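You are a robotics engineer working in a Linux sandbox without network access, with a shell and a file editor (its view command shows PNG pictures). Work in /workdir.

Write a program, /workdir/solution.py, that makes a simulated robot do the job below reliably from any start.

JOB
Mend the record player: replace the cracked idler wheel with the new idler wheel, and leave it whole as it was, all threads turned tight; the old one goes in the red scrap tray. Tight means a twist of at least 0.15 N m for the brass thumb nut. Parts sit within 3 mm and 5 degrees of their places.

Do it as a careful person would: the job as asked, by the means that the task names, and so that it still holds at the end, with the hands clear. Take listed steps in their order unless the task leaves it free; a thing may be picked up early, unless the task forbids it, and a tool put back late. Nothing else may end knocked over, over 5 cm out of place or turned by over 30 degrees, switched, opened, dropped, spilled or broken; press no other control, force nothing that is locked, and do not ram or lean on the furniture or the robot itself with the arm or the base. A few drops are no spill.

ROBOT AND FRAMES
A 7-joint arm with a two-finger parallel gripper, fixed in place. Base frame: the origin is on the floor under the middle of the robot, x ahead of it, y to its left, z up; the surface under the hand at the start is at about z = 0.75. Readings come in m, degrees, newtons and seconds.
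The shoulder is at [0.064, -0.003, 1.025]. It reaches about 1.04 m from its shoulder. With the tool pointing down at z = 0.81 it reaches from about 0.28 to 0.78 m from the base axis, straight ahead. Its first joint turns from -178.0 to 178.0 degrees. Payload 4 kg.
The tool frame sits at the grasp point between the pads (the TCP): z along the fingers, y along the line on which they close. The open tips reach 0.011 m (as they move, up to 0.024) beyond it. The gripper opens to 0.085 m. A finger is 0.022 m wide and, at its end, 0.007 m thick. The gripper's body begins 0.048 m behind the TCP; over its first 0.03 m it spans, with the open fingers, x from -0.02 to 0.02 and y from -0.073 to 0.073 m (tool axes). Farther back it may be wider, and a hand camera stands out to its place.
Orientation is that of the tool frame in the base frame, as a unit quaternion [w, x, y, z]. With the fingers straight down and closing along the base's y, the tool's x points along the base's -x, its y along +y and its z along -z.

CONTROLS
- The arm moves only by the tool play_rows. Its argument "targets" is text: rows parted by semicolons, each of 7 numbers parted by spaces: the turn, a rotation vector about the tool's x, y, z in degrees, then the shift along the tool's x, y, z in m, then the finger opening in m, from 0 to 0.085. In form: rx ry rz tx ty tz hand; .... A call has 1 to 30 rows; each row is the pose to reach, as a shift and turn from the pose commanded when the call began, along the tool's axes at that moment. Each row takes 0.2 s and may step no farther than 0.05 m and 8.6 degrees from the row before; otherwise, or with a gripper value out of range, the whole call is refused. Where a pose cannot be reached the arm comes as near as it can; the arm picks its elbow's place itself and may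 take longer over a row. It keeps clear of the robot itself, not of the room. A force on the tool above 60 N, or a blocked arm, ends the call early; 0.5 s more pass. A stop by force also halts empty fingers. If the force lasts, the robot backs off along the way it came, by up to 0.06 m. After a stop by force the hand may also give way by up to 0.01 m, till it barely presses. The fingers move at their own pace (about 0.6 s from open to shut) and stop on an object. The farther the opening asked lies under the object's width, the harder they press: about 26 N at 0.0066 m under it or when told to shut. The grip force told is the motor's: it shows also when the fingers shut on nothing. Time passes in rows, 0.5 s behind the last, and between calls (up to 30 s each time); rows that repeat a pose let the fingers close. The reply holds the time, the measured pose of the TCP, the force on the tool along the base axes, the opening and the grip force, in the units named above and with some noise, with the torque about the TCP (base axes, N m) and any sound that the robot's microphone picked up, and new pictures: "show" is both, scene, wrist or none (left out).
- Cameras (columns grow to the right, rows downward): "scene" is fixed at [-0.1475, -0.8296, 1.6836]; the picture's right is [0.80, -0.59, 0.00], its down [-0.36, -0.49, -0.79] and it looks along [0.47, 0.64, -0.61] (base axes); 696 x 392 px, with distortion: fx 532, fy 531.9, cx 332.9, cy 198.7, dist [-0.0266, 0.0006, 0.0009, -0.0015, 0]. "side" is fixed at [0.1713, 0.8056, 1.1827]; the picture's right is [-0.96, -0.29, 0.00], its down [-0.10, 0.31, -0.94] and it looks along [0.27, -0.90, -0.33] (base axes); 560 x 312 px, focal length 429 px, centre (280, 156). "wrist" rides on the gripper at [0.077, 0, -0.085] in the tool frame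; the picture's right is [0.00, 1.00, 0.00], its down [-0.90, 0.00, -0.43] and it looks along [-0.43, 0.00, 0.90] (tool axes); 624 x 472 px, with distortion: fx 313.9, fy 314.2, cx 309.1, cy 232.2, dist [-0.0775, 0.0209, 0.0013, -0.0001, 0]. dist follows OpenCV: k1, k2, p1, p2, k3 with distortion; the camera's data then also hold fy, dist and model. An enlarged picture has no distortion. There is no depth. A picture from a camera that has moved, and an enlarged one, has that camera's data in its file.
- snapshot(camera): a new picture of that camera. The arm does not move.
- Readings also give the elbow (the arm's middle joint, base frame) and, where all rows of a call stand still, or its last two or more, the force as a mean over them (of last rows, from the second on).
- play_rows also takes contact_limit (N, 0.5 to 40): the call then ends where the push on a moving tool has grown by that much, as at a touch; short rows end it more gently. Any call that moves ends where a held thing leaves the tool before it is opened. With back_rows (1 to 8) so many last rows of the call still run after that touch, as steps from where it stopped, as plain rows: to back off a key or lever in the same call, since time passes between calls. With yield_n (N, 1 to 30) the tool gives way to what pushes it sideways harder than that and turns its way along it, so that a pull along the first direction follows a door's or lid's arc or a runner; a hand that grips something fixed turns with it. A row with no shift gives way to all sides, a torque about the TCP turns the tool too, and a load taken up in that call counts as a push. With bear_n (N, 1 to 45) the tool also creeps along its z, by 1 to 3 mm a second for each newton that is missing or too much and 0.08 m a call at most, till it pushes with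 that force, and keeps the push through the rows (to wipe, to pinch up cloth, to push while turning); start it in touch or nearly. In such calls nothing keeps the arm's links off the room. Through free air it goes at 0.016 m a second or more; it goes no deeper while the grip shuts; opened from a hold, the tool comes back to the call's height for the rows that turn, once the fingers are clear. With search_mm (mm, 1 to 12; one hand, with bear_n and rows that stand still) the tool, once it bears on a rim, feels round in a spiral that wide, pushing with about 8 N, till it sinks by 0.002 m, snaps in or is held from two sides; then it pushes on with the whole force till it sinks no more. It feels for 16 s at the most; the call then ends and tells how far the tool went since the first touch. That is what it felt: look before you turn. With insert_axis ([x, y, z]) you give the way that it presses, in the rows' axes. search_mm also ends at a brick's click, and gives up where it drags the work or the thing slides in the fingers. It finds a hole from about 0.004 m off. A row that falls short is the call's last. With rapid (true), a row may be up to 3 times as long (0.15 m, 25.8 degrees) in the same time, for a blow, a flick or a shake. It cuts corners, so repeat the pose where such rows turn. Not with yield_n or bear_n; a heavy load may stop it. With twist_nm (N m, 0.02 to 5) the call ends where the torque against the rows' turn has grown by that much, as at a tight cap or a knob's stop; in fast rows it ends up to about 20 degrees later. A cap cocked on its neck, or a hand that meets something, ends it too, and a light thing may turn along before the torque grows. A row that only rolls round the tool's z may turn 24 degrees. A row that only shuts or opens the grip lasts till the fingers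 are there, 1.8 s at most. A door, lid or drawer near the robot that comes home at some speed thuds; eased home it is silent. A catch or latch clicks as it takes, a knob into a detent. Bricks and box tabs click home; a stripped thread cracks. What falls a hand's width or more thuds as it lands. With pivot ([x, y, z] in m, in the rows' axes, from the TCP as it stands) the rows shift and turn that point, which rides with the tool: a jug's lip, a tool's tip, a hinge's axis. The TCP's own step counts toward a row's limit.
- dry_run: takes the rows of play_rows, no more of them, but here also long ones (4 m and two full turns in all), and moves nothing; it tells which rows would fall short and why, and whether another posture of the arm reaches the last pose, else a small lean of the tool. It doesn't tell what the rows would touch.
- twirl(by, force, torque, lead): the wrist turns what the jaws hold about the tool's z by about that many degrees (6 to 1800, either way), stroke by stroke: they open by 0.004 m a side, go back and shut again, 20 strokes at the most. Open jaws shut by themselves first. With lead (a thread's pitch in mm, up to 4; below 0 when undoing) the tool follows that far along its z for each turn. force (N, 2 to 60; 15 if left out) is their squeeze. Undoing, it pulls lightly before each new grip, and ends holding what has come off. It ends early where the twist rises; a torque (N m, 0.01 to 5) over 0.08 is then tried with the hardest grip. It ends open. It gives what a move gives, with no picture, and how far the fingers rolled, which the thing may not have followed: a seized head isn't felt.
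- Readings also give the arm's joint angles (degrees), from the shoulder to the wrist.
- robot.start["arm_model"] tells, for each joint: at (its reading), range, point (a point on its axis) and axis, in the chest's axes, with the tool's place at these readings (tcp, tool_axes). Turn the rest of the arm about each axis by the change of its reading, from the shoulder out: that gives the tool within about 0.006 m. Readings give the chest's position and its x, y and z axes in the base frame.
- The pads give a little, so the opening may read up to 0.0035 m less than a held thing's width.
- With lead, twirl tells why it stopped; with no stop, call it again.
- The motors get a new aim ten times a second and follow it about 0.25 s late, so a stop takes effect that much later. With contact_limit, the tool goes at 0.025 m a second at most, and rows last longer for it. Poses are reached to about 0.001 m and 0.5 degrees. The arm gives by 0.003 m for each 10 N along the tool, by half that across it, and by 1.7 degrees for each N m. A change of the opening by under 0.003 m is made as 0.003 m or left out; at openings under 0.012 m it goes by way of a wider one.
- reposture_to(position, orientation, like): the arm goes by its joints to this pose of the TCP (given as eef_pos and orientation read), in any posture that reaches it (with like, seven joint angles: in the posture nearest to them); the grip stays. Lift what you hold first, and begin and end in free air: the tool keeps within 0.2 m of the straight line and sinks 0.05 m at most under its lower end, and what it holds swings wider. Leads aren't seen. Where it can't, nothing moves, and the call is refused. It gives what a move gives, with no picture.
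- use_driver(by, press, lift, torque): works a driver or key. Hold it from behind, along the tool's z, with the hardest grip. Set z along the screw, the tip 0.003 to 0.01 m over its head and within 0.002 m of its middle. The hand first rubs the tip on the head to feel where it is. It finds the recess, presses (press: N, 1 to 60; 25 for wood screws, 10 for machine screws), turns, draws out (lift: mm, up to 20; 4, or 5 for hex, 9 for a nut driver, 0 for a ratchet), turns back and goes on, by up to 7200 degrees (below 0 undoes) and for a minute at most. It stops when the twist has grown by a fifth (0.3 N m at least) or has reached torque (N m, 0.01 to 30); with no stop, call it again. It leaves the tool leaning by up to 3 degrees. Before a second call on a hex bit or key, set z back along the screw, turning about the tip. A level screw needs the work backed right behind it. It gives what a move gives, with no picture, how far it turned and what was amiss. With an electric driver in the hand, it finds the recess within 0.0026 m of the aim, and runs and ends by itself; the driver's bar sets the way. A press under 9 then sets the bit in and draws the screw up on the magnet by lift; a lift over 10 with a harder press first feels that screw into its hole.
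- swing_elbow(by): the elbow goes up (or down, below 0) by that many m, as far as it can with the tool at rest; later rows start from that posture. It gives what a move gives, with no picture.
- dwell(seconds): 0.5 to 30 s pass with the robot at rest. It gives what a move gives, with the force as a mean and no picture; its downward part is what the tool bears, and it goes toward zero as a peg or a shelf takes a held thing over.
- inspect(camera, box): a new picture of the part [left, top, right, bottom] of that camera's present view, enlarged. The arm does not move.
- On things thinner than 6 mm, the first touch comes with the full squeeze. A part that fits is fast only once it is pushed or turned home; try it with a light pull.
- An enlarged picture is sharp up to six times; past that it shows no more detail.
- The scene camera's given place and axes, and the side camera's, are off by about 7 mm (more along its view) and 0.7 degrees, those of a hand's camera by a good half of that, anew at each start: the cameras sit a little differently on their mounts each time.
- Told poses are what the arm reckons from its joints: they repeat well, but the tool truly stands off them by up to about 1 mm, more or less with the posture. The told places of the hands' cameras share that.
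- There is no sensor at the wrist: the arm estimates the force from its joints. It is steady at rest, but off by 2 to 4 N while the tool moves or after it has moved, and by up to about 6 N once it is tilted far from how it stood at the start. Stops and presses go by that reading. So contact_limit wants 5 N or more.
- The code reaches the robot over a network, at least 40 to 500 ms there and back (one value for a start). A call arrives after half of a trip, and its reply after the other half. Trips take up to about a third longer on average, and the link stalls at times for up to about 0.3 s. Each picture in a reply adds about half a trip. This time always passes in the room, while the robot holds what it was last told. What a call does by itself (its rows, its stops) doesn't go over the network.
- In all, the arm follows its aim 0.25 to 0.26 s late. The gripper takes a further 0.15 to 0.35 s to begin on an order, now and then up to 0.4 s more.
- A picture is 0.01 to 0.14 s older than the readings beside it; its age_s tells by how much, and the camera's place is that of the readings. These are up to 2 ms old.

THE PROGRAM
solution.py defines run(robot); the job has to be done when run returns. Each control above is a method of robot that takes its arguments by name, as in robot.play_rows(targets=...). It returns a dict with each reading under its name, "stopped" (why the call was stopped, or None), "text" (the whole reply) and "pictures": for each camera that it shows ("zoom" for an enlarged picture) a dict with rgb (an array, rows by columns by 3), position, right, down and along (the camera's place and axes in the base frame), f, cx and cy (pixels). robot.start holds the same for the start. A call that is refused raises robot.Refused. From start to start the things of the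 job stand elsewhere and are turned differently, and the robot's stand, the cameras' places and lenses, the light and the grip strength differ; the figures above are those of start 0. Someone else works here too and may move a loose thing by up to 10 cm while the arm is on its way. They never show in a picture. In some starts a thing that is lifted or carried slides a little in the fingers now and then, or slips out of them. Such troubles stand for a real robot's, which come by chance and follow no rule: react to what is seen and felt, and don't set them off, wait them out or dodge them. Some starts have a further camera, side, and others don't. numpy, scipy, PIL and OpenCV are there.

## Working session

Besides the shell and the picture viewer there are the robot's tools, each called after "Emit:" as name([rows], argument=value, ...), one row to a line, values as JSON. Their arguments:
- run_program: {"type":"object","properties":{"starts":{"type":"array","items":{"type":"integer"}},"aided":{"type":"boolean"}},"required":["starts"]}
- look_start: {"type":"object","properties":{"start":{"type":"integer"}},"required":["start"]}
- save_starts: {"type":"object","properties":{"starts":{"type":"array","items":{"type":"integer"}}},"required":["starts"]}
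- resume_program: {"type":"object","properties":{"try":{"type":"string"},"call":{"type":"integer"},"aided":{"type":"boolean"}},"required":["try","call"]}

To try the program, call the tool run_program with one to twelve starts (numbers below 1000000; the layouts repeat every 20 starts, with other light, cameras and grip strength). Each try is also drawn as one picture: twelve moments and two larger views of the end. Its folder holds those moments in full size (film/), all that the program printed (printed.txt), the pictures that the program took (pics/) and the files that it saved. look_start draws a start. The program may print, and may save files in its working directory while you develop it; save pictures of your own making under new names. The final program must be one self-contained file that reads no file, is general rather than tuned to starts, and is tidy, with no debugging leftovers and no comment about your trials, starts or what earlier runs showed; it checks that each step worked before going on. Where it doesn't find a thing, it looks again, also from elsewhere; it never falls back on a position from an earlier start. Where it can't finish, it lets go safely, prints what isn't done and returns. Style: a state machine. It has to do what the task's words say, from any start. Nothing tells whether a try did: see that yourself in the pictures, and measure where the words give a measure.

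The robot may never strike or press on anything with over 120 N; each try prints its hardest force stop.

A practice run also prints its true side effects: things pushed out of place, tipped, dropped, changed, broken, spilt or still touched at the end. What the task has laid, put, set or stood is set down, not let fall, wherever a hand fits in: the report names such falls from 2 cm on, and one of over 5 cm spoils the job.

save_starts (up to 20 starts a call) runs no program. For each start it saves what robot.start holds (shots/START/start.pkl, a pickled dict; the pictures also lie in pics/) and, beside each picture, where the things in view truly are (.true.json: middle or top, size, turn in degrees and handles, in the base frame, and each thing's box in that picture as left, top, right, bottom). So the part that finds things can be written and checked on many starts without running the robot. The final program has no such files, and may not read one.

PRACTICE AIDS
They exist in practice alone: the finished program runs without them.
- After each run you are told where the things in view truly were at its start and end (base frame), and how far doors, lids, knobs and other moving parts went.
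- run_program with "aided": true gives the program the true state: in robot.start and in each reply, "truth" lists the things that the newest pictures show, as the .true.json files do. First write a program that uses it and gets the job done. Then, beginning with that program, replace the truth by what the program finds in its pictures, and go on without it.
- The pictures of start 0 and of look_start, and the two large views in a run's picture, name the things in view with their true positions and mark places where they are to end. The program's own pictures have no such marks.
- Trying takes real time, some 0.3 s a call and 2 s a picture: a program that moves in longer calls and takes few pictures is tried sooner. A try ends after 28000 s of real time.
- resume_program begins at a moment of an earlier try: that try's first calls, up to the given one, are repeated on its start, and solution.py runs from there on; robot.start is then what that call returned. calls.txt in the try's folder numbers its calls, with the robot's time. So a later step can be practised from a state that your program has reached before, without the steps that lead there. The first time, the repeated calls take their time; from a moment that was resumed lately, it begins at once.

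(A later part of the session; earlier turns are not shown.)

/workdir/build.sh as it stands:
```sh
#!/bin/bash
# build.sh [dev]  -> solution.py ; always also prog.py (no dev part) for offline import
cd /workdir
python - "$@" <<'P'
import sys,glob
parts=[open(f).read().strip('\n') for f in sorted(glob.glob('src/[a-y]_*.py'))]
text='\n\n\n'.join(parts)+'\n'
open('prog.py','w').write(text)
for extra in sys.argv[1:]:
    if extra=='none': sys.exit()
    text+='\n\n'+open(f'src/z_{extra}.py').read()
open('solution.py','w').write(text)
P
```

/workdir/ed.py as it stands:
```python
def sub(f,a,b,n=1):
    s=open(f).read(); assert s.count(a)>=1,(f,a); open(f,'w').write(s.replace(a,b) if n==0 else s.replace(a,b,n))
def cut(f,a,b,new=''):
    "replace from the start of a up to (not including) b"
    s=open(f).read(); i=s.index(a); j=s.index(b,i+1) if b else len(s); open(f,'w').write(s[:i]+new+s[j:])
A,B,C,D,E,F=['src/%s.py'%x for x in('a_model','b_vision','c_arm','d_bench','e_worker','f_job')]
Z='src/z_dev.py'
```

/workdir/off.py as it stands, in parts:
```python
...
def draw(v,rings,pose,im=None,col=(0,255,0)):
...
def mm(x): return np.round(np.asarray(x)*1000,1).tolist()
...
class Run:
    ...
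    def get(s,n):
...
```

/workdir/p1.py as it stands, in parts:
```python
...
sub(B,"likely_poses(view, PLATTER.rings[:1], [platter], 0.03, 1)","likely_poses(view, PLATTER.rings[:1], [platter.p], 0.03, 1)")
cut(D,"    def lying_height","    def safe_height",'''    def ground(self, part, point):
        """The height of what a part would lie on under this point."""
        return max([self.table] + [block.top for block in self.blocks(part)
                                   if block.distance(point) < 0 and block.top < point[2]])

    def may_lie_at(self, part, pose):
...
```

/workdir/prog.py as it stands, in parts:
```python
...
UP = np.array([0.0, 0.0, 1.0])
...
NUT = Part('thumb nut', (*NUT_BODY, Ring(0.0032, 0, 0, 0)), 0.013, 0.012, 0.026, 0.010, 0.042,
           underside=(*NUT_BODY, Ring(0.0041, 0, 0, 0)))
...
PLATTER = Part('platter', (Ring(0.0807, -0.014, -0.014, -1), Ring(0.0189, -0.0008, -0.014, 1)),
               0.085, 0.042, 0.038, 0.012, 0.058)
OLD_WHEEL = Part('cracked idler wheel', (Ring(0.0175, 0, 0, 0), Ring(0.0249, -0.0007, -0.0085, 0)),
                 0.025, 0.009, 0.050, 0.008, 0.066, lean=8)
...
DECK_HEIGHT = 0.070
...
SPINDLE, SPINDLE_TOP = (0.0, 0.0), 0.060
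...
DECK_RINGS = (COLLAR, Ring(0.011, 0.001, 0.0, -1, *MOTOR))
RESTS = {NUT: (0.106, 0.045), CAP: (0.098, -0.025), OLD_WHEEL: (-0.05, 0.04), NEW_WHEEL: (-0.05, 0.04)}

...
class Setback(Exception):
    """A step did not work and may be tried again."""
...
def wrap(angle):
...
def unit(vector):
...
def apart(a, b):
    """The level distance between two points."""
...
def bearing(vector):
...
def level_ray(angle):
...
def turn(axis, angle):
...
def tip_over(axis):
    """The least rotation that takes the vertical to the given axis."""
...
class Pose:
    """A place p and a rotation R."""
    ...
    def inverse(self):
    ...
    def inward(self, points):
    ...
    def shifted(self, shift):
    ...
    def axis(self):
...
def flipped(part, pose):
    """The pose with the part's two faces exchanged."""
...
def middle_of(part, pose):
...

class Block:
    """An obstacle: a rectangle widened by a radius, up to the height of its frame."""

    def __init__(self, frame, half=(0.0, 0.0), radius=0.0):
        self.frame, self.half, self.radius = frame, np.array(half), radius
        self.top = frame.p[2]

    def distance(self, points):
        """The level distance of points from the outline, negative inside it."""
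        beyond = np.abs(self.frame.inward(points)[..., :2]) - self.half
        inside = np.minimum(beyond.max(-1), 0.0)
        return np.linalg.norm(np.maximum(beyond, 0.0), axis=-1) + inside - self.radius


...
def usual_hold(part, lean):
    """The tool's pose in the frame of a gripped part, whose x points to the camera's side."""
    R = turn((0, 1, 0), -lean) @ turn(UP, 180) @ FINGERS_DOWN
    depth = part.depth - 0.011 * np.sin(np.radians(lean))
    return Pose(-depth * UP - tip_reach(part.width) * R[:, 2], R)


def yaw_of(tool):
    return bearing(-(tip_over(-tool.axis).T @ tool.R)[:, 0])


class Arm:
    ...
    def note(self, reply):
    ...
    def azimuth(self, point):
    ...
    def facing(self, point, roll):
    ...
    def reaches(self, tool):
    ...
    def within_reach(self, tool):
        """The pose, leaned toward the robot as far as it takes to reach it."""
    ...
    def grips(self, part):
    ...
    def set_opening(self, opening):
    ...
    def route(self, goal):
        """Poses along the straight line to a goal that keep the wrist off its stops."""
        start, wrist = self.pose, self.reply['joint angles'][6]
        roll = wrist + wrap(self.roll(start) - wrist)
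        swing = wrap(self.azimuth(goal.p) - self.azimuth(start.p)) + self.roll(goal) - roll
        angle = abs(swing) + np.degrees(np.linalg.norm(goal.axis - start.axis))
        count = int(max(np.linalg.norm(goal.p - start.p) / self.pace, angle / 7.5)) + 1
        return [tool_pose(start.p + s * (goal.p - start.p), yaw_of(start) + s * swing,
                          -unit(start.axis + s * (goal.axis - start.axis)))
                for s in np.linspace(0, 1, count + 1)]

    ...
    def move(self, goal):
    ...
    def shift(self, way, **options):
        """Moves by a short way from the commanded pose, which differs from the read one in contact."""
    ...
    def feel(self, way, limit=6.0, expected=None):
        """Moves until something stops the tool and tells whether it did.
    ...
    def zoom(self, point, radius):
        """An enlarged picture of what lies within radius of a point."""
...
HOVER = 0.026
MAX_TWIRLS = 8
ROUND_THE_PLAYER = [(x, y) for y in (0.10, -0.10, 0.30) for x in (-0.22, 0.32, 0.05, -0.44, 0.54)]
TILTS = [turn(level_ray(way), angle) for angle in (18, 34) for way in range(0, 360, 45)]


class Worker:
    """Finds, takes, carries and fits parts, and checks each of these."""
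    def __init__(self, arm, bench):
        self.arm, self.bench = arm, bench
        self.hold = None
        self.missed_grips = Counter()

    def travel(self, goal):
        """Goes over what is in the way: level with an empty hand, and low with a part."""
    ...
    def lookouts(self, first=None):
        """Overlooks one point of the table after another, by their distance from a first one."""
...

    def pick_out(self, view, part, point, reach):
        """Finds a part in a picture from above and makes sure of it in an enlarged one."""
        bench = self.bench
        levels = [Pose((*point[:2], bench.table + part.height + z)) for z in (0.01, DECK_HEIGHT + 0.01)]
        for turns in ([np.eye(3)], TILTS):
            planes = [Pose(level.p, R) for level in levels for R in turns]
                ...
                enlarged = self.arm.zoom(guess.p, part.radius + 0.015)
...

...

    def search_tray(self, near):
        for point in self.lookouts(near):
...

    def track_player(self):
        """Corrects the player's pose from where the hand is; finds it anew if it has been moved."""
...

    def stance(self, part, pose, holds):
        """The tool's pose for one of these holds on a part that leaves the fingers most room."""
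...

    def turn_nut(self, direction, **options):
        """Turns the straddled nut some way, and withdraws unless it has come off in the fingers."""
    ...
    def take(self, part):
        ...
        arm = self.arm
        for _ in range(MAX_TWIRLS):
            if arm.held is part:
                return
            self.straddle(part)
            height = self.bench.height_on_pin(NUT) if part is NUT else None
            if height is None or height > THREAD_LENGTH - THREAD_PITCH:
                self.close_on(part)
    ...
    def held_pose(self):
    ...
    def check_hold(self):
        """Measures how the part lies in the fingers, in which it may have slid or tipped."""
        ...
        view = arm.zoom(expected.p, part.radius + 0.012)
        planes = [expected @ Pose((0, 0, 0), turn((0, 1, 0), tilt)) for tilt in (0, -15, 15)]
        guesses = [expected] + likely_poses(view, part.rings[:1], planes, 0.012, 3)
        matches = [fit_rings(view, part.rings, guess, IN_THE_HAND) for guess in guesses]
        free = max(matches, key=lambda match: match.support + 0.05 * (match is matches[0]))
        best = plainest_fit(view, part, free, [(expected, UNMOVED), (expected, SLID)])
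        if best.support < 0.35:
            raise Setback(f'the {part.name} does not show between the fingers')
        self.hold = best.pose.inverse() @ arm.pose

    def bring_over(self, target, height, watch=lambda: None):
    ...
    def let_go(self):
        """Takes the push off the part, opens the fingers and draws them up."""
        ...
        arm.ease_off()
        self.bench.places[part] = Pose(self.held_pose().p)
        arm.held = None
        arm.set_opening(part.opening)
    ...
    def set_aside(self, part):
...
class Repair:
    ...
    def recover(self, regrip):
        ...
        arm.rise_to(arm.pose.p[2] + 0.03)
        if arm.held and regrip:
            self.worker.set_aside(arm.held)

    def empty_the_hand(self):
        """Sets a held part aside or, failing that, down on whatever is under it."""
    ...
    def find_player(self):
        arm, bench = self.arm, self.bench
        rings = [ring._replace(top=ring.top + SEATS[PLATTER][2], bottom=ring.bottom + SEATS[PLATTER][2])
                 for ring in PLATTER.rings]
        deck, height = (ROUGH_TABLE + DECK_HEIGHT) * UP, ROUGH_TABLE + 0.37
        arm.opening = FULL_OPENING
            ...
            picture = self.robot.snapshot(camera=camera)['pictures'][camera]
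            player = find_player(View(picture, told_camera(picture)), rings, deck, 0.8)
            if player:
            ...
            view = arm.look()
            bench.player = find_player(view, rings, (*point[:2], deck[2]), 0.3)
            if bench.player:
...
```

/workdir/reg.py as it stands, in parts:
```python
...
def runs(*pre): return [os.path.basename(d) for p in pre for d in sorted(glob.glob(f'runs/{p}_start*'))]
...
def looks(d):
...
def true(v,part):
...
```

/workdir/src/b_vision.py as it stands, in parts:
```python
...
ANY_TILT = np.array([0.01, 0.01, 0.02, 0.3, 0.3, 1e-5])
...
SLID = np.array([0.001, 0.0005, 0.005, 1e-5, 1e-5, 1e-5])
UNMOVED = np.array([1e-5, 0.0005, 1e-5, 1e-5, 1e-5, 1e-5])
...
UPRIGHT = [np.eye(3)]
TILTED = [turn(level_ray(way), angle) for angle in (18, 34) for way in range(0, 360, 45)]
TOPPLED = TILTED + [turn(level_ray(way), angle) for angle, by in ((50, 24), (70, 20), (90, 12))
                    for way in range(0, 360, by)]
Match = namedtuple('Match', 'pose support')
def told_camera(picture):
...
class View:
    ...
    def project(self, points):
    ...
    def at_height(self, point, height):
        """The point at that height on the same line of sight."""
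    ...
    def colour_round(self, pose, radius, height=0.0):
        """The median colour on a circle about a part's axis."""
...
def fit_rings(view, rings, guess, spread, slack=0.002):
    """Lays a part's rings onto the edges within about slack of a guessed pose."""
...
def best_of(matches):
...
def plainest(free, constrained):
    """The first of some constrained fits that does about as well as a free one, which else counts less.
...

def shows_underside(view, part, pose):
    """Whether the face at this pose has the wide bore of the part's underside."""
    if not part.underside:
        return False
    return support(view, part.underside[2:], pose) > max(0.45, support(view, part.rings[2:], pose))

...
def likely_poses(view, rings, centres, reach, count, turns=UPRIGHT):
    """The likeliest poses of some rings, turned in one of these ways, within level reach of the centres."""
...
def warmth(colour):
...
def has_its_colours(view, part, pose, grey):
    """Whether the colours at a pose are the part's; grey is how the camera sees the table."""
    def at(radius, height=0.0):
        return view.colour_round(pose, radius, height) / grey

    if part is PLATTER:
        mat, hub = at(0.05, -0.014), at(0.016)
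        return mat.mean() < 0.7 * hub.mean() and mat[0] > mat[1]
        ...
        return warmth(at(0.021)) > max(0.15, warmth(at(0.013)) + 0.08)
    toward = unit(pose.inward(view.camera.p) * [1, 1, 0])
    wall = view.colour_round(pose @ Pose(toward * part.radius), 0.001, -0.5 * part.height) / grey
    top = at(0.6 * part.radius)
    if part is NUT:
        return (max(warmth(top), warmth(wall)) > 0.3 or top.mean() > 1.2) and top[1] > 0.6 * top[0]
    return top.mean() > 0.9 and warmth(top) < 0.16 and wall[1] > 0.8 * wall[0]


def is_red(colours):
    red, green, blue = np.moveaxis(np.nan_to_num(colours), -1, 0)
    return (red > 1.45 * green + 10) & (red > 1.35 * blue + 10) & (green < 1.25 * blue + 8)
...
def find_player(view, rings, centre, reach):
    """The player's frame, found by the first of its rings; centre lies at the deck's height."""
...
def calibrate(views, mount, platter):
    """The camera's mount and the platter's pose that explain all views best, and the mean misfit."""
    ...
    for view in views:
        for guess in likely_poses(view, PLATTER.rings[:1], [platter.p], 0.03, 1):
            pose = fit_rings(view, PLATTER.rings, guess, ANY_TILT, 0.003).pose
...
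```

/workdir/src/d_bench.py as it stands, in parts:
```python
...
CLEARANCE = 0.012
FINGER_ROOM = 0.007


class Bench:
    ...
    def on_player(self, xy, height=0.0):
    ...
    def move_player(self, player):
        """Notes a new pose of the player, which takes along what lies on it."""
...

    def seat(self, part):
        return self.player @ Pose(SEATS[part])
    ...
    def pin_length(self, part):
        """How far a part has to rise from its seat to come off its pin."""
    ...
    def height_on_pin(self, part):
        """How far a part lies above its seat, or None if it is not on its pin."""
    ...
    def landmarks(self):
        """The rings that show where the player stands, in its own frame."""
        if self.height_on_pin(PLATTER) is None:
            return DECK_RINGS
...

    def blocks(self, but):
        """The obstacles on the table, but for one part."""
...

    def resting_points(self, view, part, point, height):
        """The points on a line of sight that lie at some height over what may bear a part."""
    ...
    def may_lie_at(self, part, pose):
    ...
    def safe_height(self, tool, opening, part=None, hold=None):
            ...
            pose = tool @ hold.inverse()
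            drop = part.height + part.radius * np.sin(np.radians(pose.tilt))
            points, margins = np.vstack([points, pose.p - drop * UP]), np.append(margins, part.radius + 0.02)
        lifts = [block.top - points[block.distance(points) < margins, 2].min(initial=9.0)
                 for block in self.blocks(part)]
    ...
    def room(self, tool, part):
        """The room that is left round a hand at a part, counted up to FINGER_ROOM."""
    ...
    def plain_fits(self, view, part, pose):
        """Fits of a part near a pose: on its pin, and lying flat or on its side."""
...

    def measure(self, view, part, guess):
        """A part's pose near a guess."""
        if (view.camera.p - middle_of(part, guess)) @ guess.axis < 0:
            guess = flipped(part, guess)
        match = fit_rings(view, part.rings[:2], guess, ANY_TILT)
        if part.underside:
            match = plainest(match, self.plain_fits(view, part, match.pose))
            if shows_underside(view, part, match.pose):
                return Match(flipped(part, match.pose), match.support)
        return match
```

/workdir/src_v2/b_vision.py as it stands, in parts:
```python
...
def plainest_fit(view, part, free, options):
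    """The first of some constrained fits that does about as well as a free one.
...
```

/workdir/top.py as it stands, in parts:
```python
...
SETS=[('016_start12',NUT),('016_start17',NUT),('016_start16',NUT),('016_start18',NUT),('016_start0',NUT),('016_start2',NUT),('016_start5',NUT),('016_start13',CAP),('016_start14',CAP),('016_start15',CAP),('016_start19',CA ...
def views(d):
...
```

```bash
cd /workdir; cat > p4.py <<'E'
from ed import *
# ---- model
sub(A,"RESTS = {","""PLATTER_RINGS = [ring._replace(top=ring.top + 0.047, bottom=ring.bottom + 0.047) for ring in PLATTER.rings]
RIGHTING_SPOT = (-0.047, 0.0)
RESTS = {""")
sub(A,"""class Block:""",'''def lowest_of(part, pose):
    """The height of a part's lowest point."""
    x, y, z = pose.axis
    return middle_of(part, pose)[2] - 0.5 * part.height * abs(z) - part.radius * np.hypot(x, y)


def is_toppled(part, pose):
    return bool(part.underside) and pose.tilt > 15


class Block:''')
# ---- vision
sub(B,"def shows_underside",'''def face_on(view, part, pose):
    """The pose, flipped if need be so that the camera sees its top."""
    return pose if (view.camera.p - middle_of(part, pose)) @ pose.axis > 0 else flipped(part, pose)


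def shows_underside''')
sub(B,"""    if not part.underside:
        return False
    return support(""","    return support(")
cut(B,"    toward = unit(pose.inward","def is_red",'''    toward = unit(pose.inward(view.camera.p) * [1, 1, 0])
    wall = view.colour_round(pose @ Pose(toward * part.radius), 0.002, -0.5 * part.height) / grey
    both = np.stack([at(0.6 * part.radius), wall], 1)
    yellowness = both[1] / both[0]
    if part is NUT:
        return (warmth(both).max() > 0.25 or both[:, 0].mean() > 1.2) and yellowness.max() > 0.68
    return both.mean(0).max() > 0.65 and warmth(both).min() < 0.15 and yellowness.min() > 0.82


''')
sub(B,'''        return view.colour_round(pose, radius, height) / grey

''','''        return view.colour_round(pose, radius, height) / grey

    pose = face_on(view, part, pose)
''')
sub(B,'''def face_on(view''','''def marks_of(part):
    """The rings by which a part is looked for."""
    return part.rings[:2 if part.underside else 1]


def face_on(view''')
# ---- arm
sub(C,"depth = part.depth - 0.011 * np.sin(np.radians(lean))","depth = part.depth - 0.011 * abs(np.sin(np.radians(lean)))")
sub(C,"def yaw_of(tool):",'''def lean_of(hold):
    return float(np.degrees(np.arctan2(hold.axis[0], -hold.axis[2])))


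def grip_frame(part, pose):
    """The frame in which a part is gripped: a toppled one as if it stood, with x the way its top points."""
    if not is_toppled(part, pose):
        return Pose(pose.p, tip_over(pose.axis) if pose.tilt > 3 else np.eye(3))
    top = 0.5 * part.height - 0.002 * np.sin(np.radians(pose.tilt))
    return Pose(middle_of(part, pose) + top * UP, turn(UP, bearing(pose.axis)))


def yaw_of(tool):''')
sub(C,"""        swing = wrap(self.azimuth(goal.p) - self.azimuth(start.p)) + self.roll(goal) - roll
""","""        rolling = self.roll(goal) - roll if abs(wrap(self.roll(goal) - roll)) > 15 else wrap(self.roll(goal) - roll)
        swing = wrap(self.azimuth(goal.p) - self.azimuth(start.p)) + rolling
""")
# ---- bench
sub(D,"FINGER_ROOM = 0.007\n","FINGER_ROOM = 0.007\nSURE, DOUBTFUL = 0.7, 0.45\n")
sub(D,"    def seat(self, part):",'''    def note(self, part, pose):
        """Notes where a part was seen. The platter on its spindle also tells where the player stands."""
        offset = pose.p - self.seat(part).p
        if part is PLATTER and pose.tilt < 3 and abs(offset[2]) < 0.003 and np.linalg.norm(offset) < 0.02:
            self.move_player(self.player.shifted(offset * (1, 1, 0)))
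        self.places[part] = pose

    def seat(self, part):''')
cut(D,"        if self.height_on_pin(PLATTER) is None:","    def blocks","""        return DECK_RINGS if self.height_on_pin(PLATTER) is None else PLATTER_RINGS

""")
sub(D,"    def resting_points",'''    def ground(self, part, point):
        """The height of what a part would lie on under a point."""
        return max([self.table] + [block.top for block in self.blocks(part) if block.distance(point) < 0])

    def resting_points''')
sub(D,"""            drop = part.height + part.radius * np.sin(np.radians(pose.tilt))
            points, margins = np.vstack([points, pose.p - drop * UP]), np.append(margins, part.radius + 0.02)
""","""            points = np.vstack([points, (*pose.p[:2], lowest_of(part, pose))])
            margins = np.append(margins, part.radius + 0.02)
""")
cut(D,"    def measure",None,'''    def measure(self, view, part, guess):
        """A part's pose near a guess. Seen edge on, it is taken to have toppled away from its pin."""
        match = fit_rings(view, part.rings[:2], face_on(view, part, guess), ANY_TILT)
        if not part.underside:
            return match
        pose, support = plainest(match, self.plain_fits(view, part, match.pose))
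        if unit(view.camera.p - pose.p) @ pose.axis < 0.3:
            inverted = (pose.p - self.seat(part).p) @ pose.axis < 0
        else:
            inverted = shows_underside(view, part, pose)
        return Match(flipped(part, pose) if inverted else pose, support)

    def sightings(self, view, part, centres, reach, count, expected=()):
        """Matches of a part, the surest first. It is looked for as expected, upright, then otherwise."""
        doubtful = []
        for turns, bonus in ((None, 0.1), (UPRIGHT, 0.05), (TOPPLED if part.underside else TILTED, 0.0)):
            guesses = likely_poses(view, marks_of(part), centres, reach, count, turns) if turns else expected
            matches = [self.measure(view, part, guess) for guess in guesses]
            matches = [match for match in matches if match.support > DOUBTFUL and self.may_lie_at(part, match.pose)
                       and has_its_colours(view, part, match.pose, self.grey)]
            yield from sorted((m for m in matches if m.support >= SURE), key=lambda m: -m.support)
            doubtful += [(m.support + bonus, m) for m in matches if m.support < SURE]
        yield from (match for _, match in sorted(doubtful, key=lambda entry: -entry[0]))
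''')
# ---- worker
sub(E,"TILTS = [turn(level_ray(way), angle) for angle in (18, 34) for way in range(0, 360, 45)]\n","USABLE_LEAN, RIGHTING_LEAN = 28, 55\n")
sub(E,"self.missed_grips = Counter()","self.misses = []")
cut(E,"    def pick_out","    def search_tray",'''    def sighting_near(self, part, guess):
        """The surest match in an enlarged picture, but no doubtful one that has misled twice."""
        view = self.arm.zoom(middle_of(part, guess), part.radius + 0.015)
        for match in self.bench.sightings(view, part, [guess.p], 0.01, 8, [guess]):
            if match.support >= SURE or sum(apart(match.pose.p, miss) < 0.015 for miss in self.misses) < 2:
                return match
        return None

    def pick_out(self, view, part, point, reach):
        """Finds a part in a picture from above and makes sure of it in an enlarged one."""
        bench, tried, found = self.bench, [], []
        levels = (0.01, DECK_HEIGHT + 0.01, DECK_HEIGHT + 0.045)
        centres = [np.array([*point[:2], bench.table + part.height + z]) for z in levels]
        for guess, _ in bench.sightings(view, part, centres, reach, 40):
            if all(np.linalg.norm(guess.p - other) > part.radius for other in tried):
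                tried.append(guess.p)
                found += filter(None, [self.sighting_near(part, guess)])
            if len(tried) == 8 or found and best_of(found).support >= SURE:
                break
        if found:
            bench.note(part, best_of(found).pose)
        return bool(found)

    def search(self, part):
        """Looks for a part, first under the hand and then all round the player."""
        for point in self.lookouts(self.arm.pose.p):
            if self.pick_out(self.arm.zoom(point + 0.03 * UP, part.radius + 0.12), part, point, 0.17):
                return
        self.misses.clear()
        raise Setback(f'the {part.name} is nowhere to be seen')

''')
cut(E,"    def stance","    def turn_nut",'''    def stance(self, part, frame, holds, rolls=range(-150, 151, 10)):
        """The tool's pose for one of these holds in a part's frame that leaves the fingers most room."""
        arm, options = self.arm, []
        liked = (0, 50, -50, 90)[len(self.misses) % 4]
        for rank, hold in enumerate(holds):
            for roll in rolls:
                tool = Pose(frame.p, tip_over(frame.axis) @ turn(UP, arm.azimuth(frame.p) + roll)) @ hold
                merit = self.bench.room(tool, part) - 0.00003 * abs(roll - liked) - 0.0005 * rank
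                options.append((merit - (not arm.reaches(tool.shifted(2 * HOVER * UP))), tool))
        return arm.within_reach(max(options, key=lambda option: option[0])[1])

    def grip_pose(self, part):
        """A toppled part is gripped with the camera at its top, and with a lean that helps to right it."""
        pose = self.bench.places[part]
        frame = grip_frame(part, pose)
        if not is_toppled(part, pose):
            return self.stance(part, frame, [usual_hold(part, lean) for lean in range(part.lean, 25, 4)])
        holds = [usual_hold(part, lean - pose.tilt / 9) for lean in (0, 8, -8, 16)]
        rolls = (-90, 90) if pose.tilt > 165 else [wrap(bearing(pose.axis) - self.arm.azimuth(pose.p))]
        return self.stance(part, frame, holds, rolls)

    def look_at(self, part):
        """Measures a part that is expected under the hand, and tells whether it is there."""
        guess = self.bench.places.pop(part)
        match = self.sighting_near(part, guess)
        if match:
            self.bench.note(part, match.pose)
        else:
            self.misses.append(guess.p)
        return bool(match)

    def hover_pose(self, part):
        return self.grip_pose(part).shifted(HOVER * grip_frame(part, self.bench.places[part]).axis)

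    def hover_over(self, part):
        """Brings the open hand over a part, wherever that is by now."""
        places = self.bench.places
        for _ in range(6):
            if part not in places:
                self.search(part)
            expected = places[part]
            self.arm.opening = part.opening
            self.travel(self.hover_pose(part))
            if self.bench.height_on_pin(part) is not None:
                self.track_player()
            if self.look_at(part) and apart(places[part].p, expected.p) < 0.004:
                if places[part].axis @ expected.axis > 0.9:
                    return
        raise Setback(f'the {part.name} does not show from close by')

    def straddle(self, part):
        """Lowers the open fingers round a part."""
        self.hover_over(part)
        arm, grip = self.arm, self.grip_pose(part)
        arm.move(self.hover_pose(part))
        arm.feel(grip.p - arm.pose.p)
        if np.linalg.norm(arm.pose.p - grip.p) > 0.003:
            self.misses.append(grip.p)
            raise Setback(f'the fingers met something beside the {part.name}')

    def close_on(self, part):
        self.arm.set_opening(0.0)
        if not self.arm.grips(part):
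            self.misses.append(self.arm.pose.p)
            self.arm.set_opening(part.opening)
            raise Setback(f'the fingers did not close on the {part.name}')

    def lift(self, part):
        """Draws a gripped part off its pin or its support."""
        bench, arm = self.bench, self.arm
        height = bench.height_on_pin(part)
        pose = bench.places.pop(part)
        x = unit(np.cross(pose.axis, arm.pose.R[:, 1]))
        self.hold = Pose(pose.p, np.c_[x, np.cross(pose.axis, x), pose.axis]).inverse() @ arm.pose
        arm.held, arm.opening, arm.sounds = part, 0.0, ''
        self.misses.clear()
        way = CLEARANCE + (0.0 if height is None else bench.pin_length(part) - height)
        if arm.shift(way * UP, contact_limit=30):
            raise Setback(f'the {part.name} is stuck')

    def right(self):
        """Turns a part that was taken up toppled toward upright, and lets it settle beside the spindle."""
        arm, bench, part = self.arm, self.bench, self.arm.held
        spot = bench.on_player(RIGHTING_SPOT)
        spot.p[2] = bench.ground(part, spot.p) + part.height
        lean = min(abs(lean_of(self.hold)), RIGHTING_LEAN)
        self.travel((spot @ usual_hold(part, lean)).shifted(2 * CLEARANCE * UP))
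        if not arm.feel(-4 * CLEARANCE * UP):
            raise Setback(f'nothing was felt under the {part.name}')
        self.let_go()

''')
sub(E,"""        for _ in range(MAX_TWIRLS):
            if arm.held is part:
                return
""","""        for _ in range(MAX_TWIRLS):
            if arm.held is part and abs(lean_of(self.hold)) < USABLE_LEAN:
                return
            if arm.held is part:
                self.right()
""")
sub(E,"""        planes = [expected @ Pose((0, 0, 0), turn((0, 1, 0), tilt)) for tilt in (0, -15, 15)]
        guesses = [expected] + likely_poses(view, part.rings[:1], planes, 0.012, 3)
""","""        turns = [expected.R @ turn((0, 1, 0), tilt) for tilt in (0, -15, 15, -30, 30)]
        guesses = [expected] + likely_poses(view, marks_of(part), [expected.p], 0.012, 3, turns)
""")
sub(E,"""        best = plainest_fit(view, part, free, [(expected, UNMOVED), (expected, SLID)])
        if best.support < 0.35:
            raise Setback(f'the {part.name} does not show between the fingers')
        self.hold = best.pose.inverse() @ arm.pose
""","""        if free.support < 0.35:
            raise Setback(f'the {part.name} does not show between the fingers')
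        spreads = (UNMOVED, SLID) if part.underside else ()
        best = plainest(free, (fit_rings(view, part.rings, expected, spread) for spread in spreads))
        self.hold = best.pose.inverse() @ arm.pose
""")
sub(E,"""        self.bench.places[part] = Pose(self.held_pose().p)
""","""        pose = self.held_pose()
        self.bench.places[part] = pose if pose.tilt > 60 else Pose(pose.p)
""")
sub(E,"    def stance(",'''    def visit_player(self):
        """Goes to see where the player stands."""
        self.travel(self.arm.facing(self.bench.on_player(SPINDLE, SPINDLE_TOP + 2 * HOVER).p, 0))
        self.track_player()

    def stance(''')
sub(F,"""        if arm.held and regrip:
            self.worker.set_aside(arm.held)
""","""        if arm.held and regrip:
            self.worker.set_aside(arm.held)
            self.worker.visit_player()
""")
cut(F,"        rings = [ring._replace","        deck, height")
sub(F,"told_camera(picture)), rings, deck","told_camera(picture)), PLATTER_RINGS, deck")
sub(F,"find_player(view, rings, (*point","find_player(view, PLATTER_RINGS, (*point")
E
python p4.py; ./build.sh none
cat > q4.py <<'E'
# regression of look_at on saved views, starting from the guess that the program had
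from reg import *
import time
S=collections.defaultdict(list)
for d in runs(*sys.argv[1:]):
    r=Run(d); L={}
    for l in open(f'runs/{d}/log.txt'):
        m=re.match(r'\s*(\d+) +\S+ +LOOK',l)
        if m: L[int(m.group(1))]=l.strip()
    for n,(kind,part) in looks(d).items():
        if n not in r.by or kind!='LOOK': continue
        v,b=r.get(n); c,tilt=true(v,part)
        if c is None: continue
        g=Pose(c+part.height/2*UP+np.random.default_rng(n).normal(size=3)*0.001); t=time.time()
        if abs(v.project(c)-v.centre*0-[312,236]).max()>150: continue
        m=next(b.sightings(v,part,[g.p],0.01,8,[g]),None); t=time.time()-t
        if m is None: print(d,n,part.name,'NONE',tilt,L[n][10:130]); continue
        e=1e3*(middle_of(part,m.pose)-c)
        if np.hypot(*e[:2])>2 or abs(e[2])>2.5 or abs(m.pose.tilt-tilt)>5: print(d,n,part.name,'%.2f'%m.support,mm(e/1e3),round(m.pose.tilt),tilt,L[n][10:150])
        else: S[part.name].append([m.support,*e,m.pose.tilt-tilt,t])
np.set_printoptions(precision=2,suppress=True)
for k,a in S.items(): a=np.array(a); print(k,len(a),'support',np.percentile(a[:,0],[0,10,50]),'mean',a[:,1:].mean(0),'sd',a[:,1:].std(0))
E
time python q4.py 014 016
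```

```text
014_start4 82 platter NONE 33   LOOK platter True [0.93, 0.93, 0.07, 0.08] moved [0.1 -0.5 -0.3] tilt 33.4 pin None | err [-8.7 6.2 -3.7] tilt 33
014_start5 122 new idler wheel 0.99 [-1.0, -1.8, -0.9] 0 0    LOOK new idler wheel True [0.99, 0.99, 0.15] moved [0.5 -0.7 -0.2] tilt 0.1 pin None | err [-1.0 -1.9 -1.0] tilt 0
016_start16 111 thumb nut 0.56 [2.0, -1.3, 0.1] 41 42    LOOK thumb nut True [0.81, 0.82, 0.21, 0.13] moved [0.1 0.5 0.8] tilt 42.5 pin None | err [3.9 -2.7 -2.2] tilt 42
thumb nut 181 support [0.63 0.76 0.83] mean [-0.19 -0.18 -0.56 -0.01  0.06] sd [0.59 0.47 0.4  0.15 0.15]
platter 63 support [0.81 0.88 0.9 ] mean [ 0.02 -0.14 -0.38  0.09  0.01] sd [0.54 0.57 0.27 0.05 0.  ]
keeper cap 78 support [0.67 0.74 0.86] mean [-0.12 -0.37 -0.31 -0.02  0.07] sd [0.51 0.52 0.28 0.21 0.16]
cracked idler wheel 28 support [0.83 0.86 0.89] mean [-0.2  -0.37 -0.46  0.64  0.02] sd [0.61 0.55 0.38 0.6  0.  ]
new idler wheel 29 support [0.96 0.97 0.99] mean [-0.11 -0.28 -0.56  0.13  0.02] sd [0.44 0.62 0.37 0.07 0.  ]
real	0m24.907s
user	0m27.419s
sys	0m0.228s
```

```bash
cd /workdir; cat > q5.py <<'E'
# regression of the far search: rank of the true spot among the sightings
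from top import *
import time
def test(d,n,v,b,part,point,reach,c,tilt):
    t=time.time(); tried=[]; b.places.pop(part,None)
    centres=[np.array([*point[:2],b.table+part.height+z]) for z in (0.01,0.08,0.115)]; out=None
    for g,s in b.sightings(v,part,centres,reach,40):
        if all(np.linalg.norm(g.p-o)>part.radius for o,_ in tried):
            tried.append((g.p,s))
            if np.linalg.norm(np.cross(middle_of(part,g)-c,unit(c-v.camera.p)))<max(0.006,0.3*part.radius): out=(len(tried),'%.2f'%s,round(g.tilt),mm(middle_of(part,g)-c)); break
        if len(tried)==8: break
    if out is None or out[0]>1 or tilt>5 or max(np.abs(out[3]))>8: print(d,n,part.name,'tilt',tilt,out,'%.1fs'%(time.time()-t),[('%.2f'%s,np.round(b.player.inward(p)*1000).astype(int).tolist()) for p,s in tried[:-1]][:4])
    return out is not None
ok=collections.Counter()
for d in runs('014','016'):
    r=Run(d)
    for l in open(f'runs/{d}/log.txt'):
        m=re.match(r'\s*(\d+) +\S+ +PICK (thumb nut|keeper cap|platter|cracked idler wheel|new idler wheel)',l)
        if not m: continue
        part=PARTS[m.group(2)]; n=max(k for k,x in r.by.items() if k<=int(m.group(1)) and not x['tag'].endswith('pick_out.zoom.view') and 'pick_out' not in x['tag'])
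        v,b=r.get(n); c,tilt=true(v,part)
        if c is None: continue
        u=v.project(c)
        if not(30<u[0]<594 and 30<u[1]<442): continue
        survey=v.m['tag'].startswith('survey'); point=v.at_height(v.camera.p+v.camera.axis,0.78)
        if np.abs(point-c)[:2].max()>(0.25 if survey else 0.17): continue
        ok[part.name,test(d,n,v,b,part,point,0.25 if survey else 0.17,c,tilt)]+=1
print(ok)
for d,part in SETS:
    vs=views(d); c,tilt=true(vs[0][0],part); v,b=vs[1]; test(d,0,v,b,part,v.at_height(v.camera.p+v.camera.axis,0.78),0.17,c,tilt)
E
time python q5.py
```

```text
014_start4 78 platter tilt 33 (1, '0.98', 33, [0.2, -0.1, 0.2]) 0.6s []
016_start14 228 cracked idler wheel tilt 0 None 1.4s []
016_start15 126 thumb nut tilt 40 (1, '0.55', 42, [-1.0, -1.6, -4.9]) 6.7s []
016_start16 107 thumb nut tilt 42 (1, '0.48', 0, [-1.9, -3.0, -7.6]) 6.3s []
016_start19 177 keeper cap tilt 23 (1, '0.71', 21, [0.5, -0.2, -1.0]) 1.6s []
016_start7 63 thumb nut tilt 41 (1, '0.57', 41, [0.7, -0.7, -1.4]) 7.6s []
016_start7 69 thumb nut tilt 41 (1, '0.60', 11, [1.8, -1.5, 18.0]) 6.0s []
016_start7 135 thumb nut tilt 41 (1, '0.62', 42, [-0.6, -0.7, 0.8]) 5.9s []
016_start7 173 thumb nut tilt 41 (1, '0.64', 42, [-0.2, -1.1, 1.1]) 5.6s []
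016_start7 220 thumb nut tilt 41 (1, '0.56', 12, [2.3, -1.5, 18.6]) 5.6s []
016_start7 255 thumb nut tilt 41 (1, '0.62', 42, [-0.3, -1.1, 0.6]) 5.5s []
016_start7 301 thumb nut tilt 41 (1, '0.63', 42, [-0.5, -1.3, 1.1]) 5.6s []
016_start7 339 thumb nut tilt 41 (1, '0.61', 42, [-0.4, -1.2, 0.3]) 5.6s []
016_start7 386 thumb nut tilt 41 (1, '0.58', 11, [1.9, -1.3, 17.9]) 5.4s []
016_start7 421 thumb nut tilt 41 (1, '0.64', 42, [-0.4, -1.1, 0.4]) 5.3s []
016_start7 468 thumb nut tilt 41 (1, '0.65', 42, [-0.8, -0.8, 1.0]) 5.3s []
016_start7 506 thumb nut tilt 41 (1, '0.59', 12, [2.3, -1.6, 18.7]) 5.4s []
016_start7 552 thumb nut tilt 41 (1, '0.60', 12, [2.0, -1.5, 18.4]) 5.5s []
016_start7 589 thumb nut tilt 41 (1, '0.63', 42, [-0.2, -0.9, 0.7]) 5.3s []
Counter({('thumb nut', True): 37, ('new idler wheel', True): 25, ('keeper cap', True): 18, ('platter', True): 4, ('cracked idler wheel', False): 1, ('cracked idler wheel', True): 1})
016_start12 0 thumb nut tilt 180 (1, '0.83', 180, [-0.0, 0.5, -1.0]) 1.2s []
016_start17 0 thumb nut tilt 180 (1, '0.76', 180, [-0.6, -0.4, -0.6]) 1.3s []
016_start16 0 thumb nut tilt 90 (1, '0.54', 90, [-5.8, -9.0, -33.6]) 5.6s []
016_start18 0 thumb nut tilt 90 (1, '0.60', 91, [-0.4, 1.5, -0.6]) 5.6s []
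016_start0 0 thumb nut tilt 90 (2, '0.49', 92, [5.2, 1.3, -0.2]) 5.5s [('0.54', [85, 47, 46])]
016_start2 0 thumb nut tilt 90 (1, '0.58', 91, [0.2, -1.0, -0.2]) 5.6s []
016_start5 0 thumb nut tilt 90 (1, '0.61', 92, [-1.3, 0.1, 0.0]) 5.6s []
016_start13 0 keeper cap tilt 87 (1, '0.89', 91, [0.8, 0.3, -0.2]) 8.6s []
016_start14 0 keeper cap tilt 88 (1, '0.67', 89, [0.5, -1.4, -0.4]) 8.9s []
016_start15 0 keeper cap tilt 87 (1, '0.72', 87, [0.0, 0.6, -0.2]) 9.2s []
016_start19 0 keeper cap tilt 87 (1, '0.62', 97, [-0.6, 0.8, 2.4]) 9.0s []
real	4m8.099s
user	6m15.307s
sys	0m0.272s
```

```bash
cd /workdir; grep -n -A3 -B3 "^22[6-9]" runs/016_start14/log.txt | cut -c1-200 | head -20; python - <<'E'
from top import *
r=Run('016_start14'); v,b=r.get(228); part=OLD_WHEEL; c,t=true(v,part); P=Pose(c+part.height/2*UP)
m=b.measure(v,part,P); print(m.support,m.pose.p-P.p,has_its_colours(v,part,m.pose,b.grey),[v.colour_round(P,r)/b.grey for r in (0.021,0.013)])
point=v.at_height(v.camera.p+v.camera.axis,0.78); print(point,c)
print([mm(g.p-c) for g in likely_poses(v,marks_of(part),[np.array([*point[:2],b.table+part.height+z]) for z in (0.01,0.08,0.115)],0.17,5)])
cv2.imwrite('v/a.png',draw(v,part.rings,P))
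E
```

```text
230-224  514.7 scrap_old_wheel.set_down.bring_over.travel.look_down_on.move.follow.play 3  [556.7 -338.8 1069.7] F [0.0, 0.0, 1.2] g 0.0847 0.1 q [-24, 45, 34, 38, -24, 101, 10]  
231-225  514.7   DROP cracked idler wheel at [274.5 121.1 11.4] -> [280.8 125.2 -57.2] tilt 0
232-225  514.7 SETBACK the cracked idler wheel left the fingers (test)
233:226  516.0 attempt.recover.rise_to.move.follow.play 3  [556.4 -338.4 1099.4] F [1.3, -0.1, -0.3] g 0.0847 0.2 q [-26, 46, 34, 29, -25, 108, 8]  
234:226  516.0 STATE SCRAP_OLD_WHEEL
235:227  517.1 scrap_old_wheel.search.lookouts.look_down_on.move.follow.play 3  [580.8 -355.5 1068.8] F [0.1, -0.1, 0.2] g 0.0847 0.0 q [-28, 51, 33, 25, -26, 107, 7]  
236:229  517.1   PICK cracked idler wheel True [535.6 -326.3 760.2] 0 | true [536.0 -327.0 762.5] 0
237-230  518.4 scrap_old_wheel.search_tray.lookouts.look_down_on.rise_to.move.follow.play 2  [581.3 -355.4 1071.1] F [0.5, 0.0, 0.1] g 0.0847 0.0 q [-28, 51, 33, 24, -26, 107, 7]  
238-231  519.4 scrap_old_wheel.search_tray.lookouts.look_down_on.move.follow.play 2  [589.0 -375.4 1069.1] F [-0.2, 1.3, 1.1] g 0.0847 0.1 q [-29, 51, 32, 24, -27, 104, 7]  
239-232  519.4 STATE FIT_NEW_WHEEL
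0.6944444444444444 [-0.00202278  0.00203934 -0.00915677] True [array([0.9896813 , 0.7522708 , 0.57350594], dtype=float32), array([0.9912948 , 0.9095717 , 0.83929133], dtype=float32)]
[ 0.50136891 -0.3010303   0.78      ] [ 0.536 -0.327  0.758]
[[30.1, -19.8, 115.7], [47.6, -54.8, 115.7], [-34.9, 96.0, 10.7], [47.6, -63.5, 115.7], [-19.1, 10.2, 10.7]]
```

View /workdir/v/a.png

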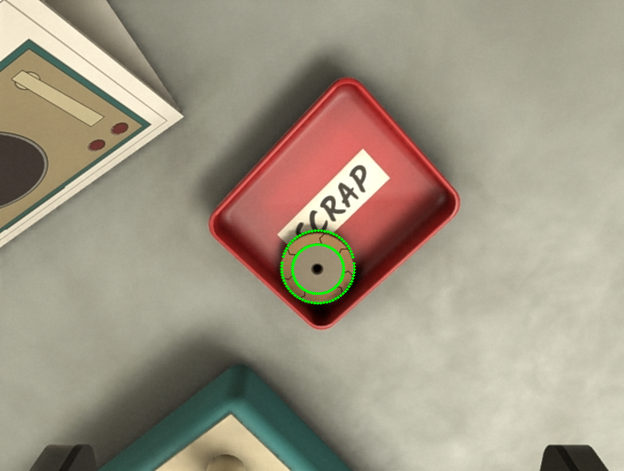

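```bash
cd /workdir; cat > p5.py <<'E'
from ed import *
cut(B,"def marks_of","def face_on")
sub(D,"marks_of(part)","part.rings[:2]"); sub(E,"marks_of(part)","part.rings[:2]")
E
python p5.py; ./build.sh none; sed -i "s/^        if c is None: continue$/        if c is None or part.underside and len(sys.argv)>1: continue/; s/^for d,part in SETS:/for d,part in SETS if len(sys.argv)<2 else []:/" q5.py; time python q5.py big
cat > q6.py <<'E'
# regression of check_hold and of calibrate on saved views
from reg import *
class A: pass
S=collections.defaultdict(list)
for d in runs('014','016'):
    r=Run(d)
    for n,(kind,part) in looks(d).items():
        if n not in r.by or kind!='HOLD': continue
        v,b=r.get(n); c,tilt=true(v,part)
        if c is None: continue
        a=A(); a.held=part; a.pose=v.tool; a.zoom=lambda *x:v; w=Worker(a,b); w.hold=v.hold
        try: w.check_hold()
        except Setback as e: print(d,n,e); continue
        p=w.held_pose(); e=1e3*(middle_of(part,p)-c)@v.tool.R
        if np.hypot(*e[:2])>2 or abs(e[2])>2.5 or abs(p.tilt-tilt)>4: print(d,n,part.name,np.round(e,1),round(p.tilt),tilt)
        else: S[part.name].append([*e,p.tilt-tilt])
np.set_printoptions(precision=2,suppress=True)
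for k,a in S.items(): a=np.array(a); print(k,len(a),'mean',a.mean(0),'sd',a.std(0))
for d in runs('014'):
    r=Run(d); ms=[m for m in r.meta if m['tag'].startswith('calibrate')][:4]; vs=[r.get(m['n']) for m in ms]; b=vs[0][1]
    mount,pl,err=calibrate([v for v,_ in vs],Pose(*ms[0]['mount']),b.seat(PLATTER)); later=Pose(*r.meta[-1]['mount'])
    print(d,'%.2f'%(err*1e3),mm(mount.p-later.p),np.round(Rotation.from_matrix(mount.R.T@later.R).as_rotvec(degrees=True),2))
E
python q6.py
```

```text
014_start4 78 platter tilt 33 (1, '0.98', 33, [0.2, -0.1, 0.2]) 0.5s []
016_start14 228 cracked idler wheel tilt 0 (1, '0.69', 2, [-2.1, 2.1, -9.0]) 1.2s []
Counter({('new idler wheel', True): 25, ('platter', True): 4, ('cracked idler wheel', True): 2})
014_start5 131 new idler wheel [-1.8  1.2  1.2] 1 1
thumb nut 29 mean [-0.02  0.18  0.42  0.03] sd [0.52 0.55 0.48 0.42]
platter 30 mean [0.18 0.11 0.52 0.14] sd [0.57 0.5  0.42 0.25]
keeper cap 31 mean [-0.17  0.33  0.71  0.05] sd [0.62 0.55 0.51 0.39]
cracked idler wheel 13 mean [-0.51  0.4   1.33 -0.33] sd [0.52 0.65 0.52 0.6 ]
new idler wheel 13 mean [-0.46  0.14  1.53  0.56] sd [0.5  0.58 0.4  0.55]
014_start0 18.17 [-56.1, -4.9, -6.8] [ 0.47 -0.14 -0.68]
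014_start1 20.73 [-48.2, -5.0, 6.9] [ 0.18 -0.4  -0.72]
014_start10 10.45 [-67.3, -4.4, 1.2] [ 0.71  0.42 -0.74]
014_start11 7.97 [-64.0, -3.5, 1.4] [ 0.65  0.29 -0.4 ]
014_start2 1.79 [-18.3, 1.4, 2.3] [ 0.25  0.24 -0.34]
014_start3 1.75 [-20.0, -0.2, -6.3] [ 0.26  0.11 -0.42]
014_start4 1.48 [-17.6, -0.6, -3.1] [ 0.1  -0.05  0.06]
014_start5 8.81 [-65.1, -5.5, -0.0] [ 0.77  0.01 -0.98]
014_start6 2.26 [-24.1, -1.0, -1.3] [ 0.22 -0.11 -0.19]
014_start7 1.59 [-19.4, 1.0, -4.3] [ 0.07  0.05 -0.2 ]
014_start8 18.88 [-59.9, -6.1, -3.5] [-0.09 -0.03 -0.53]
014_start9 10.56 [-58.0, -3.9, -9.9] [ 0.57 -0.17 -0.55]
real	0m15.941s
user	0m22.672s
sys	0m0.088s
```

```bash
cd /workdir; python - <<'E'
from ed import *
sub(B,"likely_poses(view, PLATTER.rings[:1], [platter.p], 0.03, 1)","likely_poses(view, PLATTER.rings, [platter.p], 0.03, 1, [platter.R])")
E
./build.sh none; python q6.py | tail -12
cat > q7.py <<'E'
# find_player from the hand camera on saved views
from reg import *
for d in runs('014','016'):
    r=Run(d); m=[m for m in r.meta if m['tag'].startswith('find_player')][-1]; v,_=r.get(m['n']); later=Pose(*[x for x in r.meta if x['tag'].startswith('survey')][0]['player'])
    f=find_player(v,PLATTER_RINGS,np.array([*v.tool.p[:2],0.82]),0.3); print(d[9:],f and (np.round((f.p-later.p)[:2]*1e3).tolist(),round(wrap(bearing(f.R[:,0])-bearing(later.R[:,0])))),end='; ')
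E
python q7.py
```

```text
014_start0 0.11 [-0.1, -0.0, -8.1] [-0.01  0.    0.  ]
014_start1 0.12 [-0.1, -0.0, 5.4] [-0.02 -0.01 -0.  ]
014_start10 0.16 [-0.2, 0.0, -0.6] [-0.02  0.01 -0.01]
014_start11 0.16 [-0.1, -0.1, -0.3] [-0.02 -0.01  0.01]
014_start2 0.12 [-0.1, 0.1, 1.3] [-0.    0.02 -0.02]
014_start3 0.12 [-0.1, 0.1, -6.8] [-0.02  0.01 -0.02]
014_start4 0.13 [-0.1, -0.0, -3.4] [-0.02 -0.01  0.01]
014_start5 0.08 [-0.1, -0.0, -1.6] [-0.01  0.   -0.  ]
014_start6 0.11 [-0.1, -0.1, -1.6] [-0.02 -0.02  0.01]
014_start7 0.09 [-0.1, 0.0, -4.5] [-0.02  0.   -0.01]
014_start8 0.08 [-0.1, -0.0, -4.6] [-0.01 -0.01  0.01]
014_start9 0.12 [-0.0, -0.0, -10.7] [ 0.   -0.01  0.  ]
0 ([0.0, -1.0], 1); 1 ([-1.0, 2.0], 0); 10 ([-3.0, 4.0], 0); 11 ([-1.0, -1.0], 0); 2 ([6.0, 1.0], 0); 3 ([-5.0, 0.0], 1); 4 ([0.0, 4.0], 0); 5 ([-0.0, 4.0], 1); 6 ([-2.0, 3.0], 1); 7 ([3.0, -5.0], 0); 8 ([5.0, 1.0], 0); 9 ([-6.0, -2.0], 0); 0 ([0.0, -1.0], 1); 12 ([6.0, -1.0], 0); 13 ([4.0, 3.0], 1); 14 ([3.0, -2.0], 1); 15 ([8.0, 4.0], 0); 16 ([-5.0, 2.0], -1); 17 ([1.0, 0.0], 0); 18 ([-3.0, 3.0], -1); 19 ([5.0, -2.0], 1); 2 ([6.0, 1.0], -1); 5 ([-0.0, 4.0], 1); 7 ([3.0, -5.0], 1); 
```

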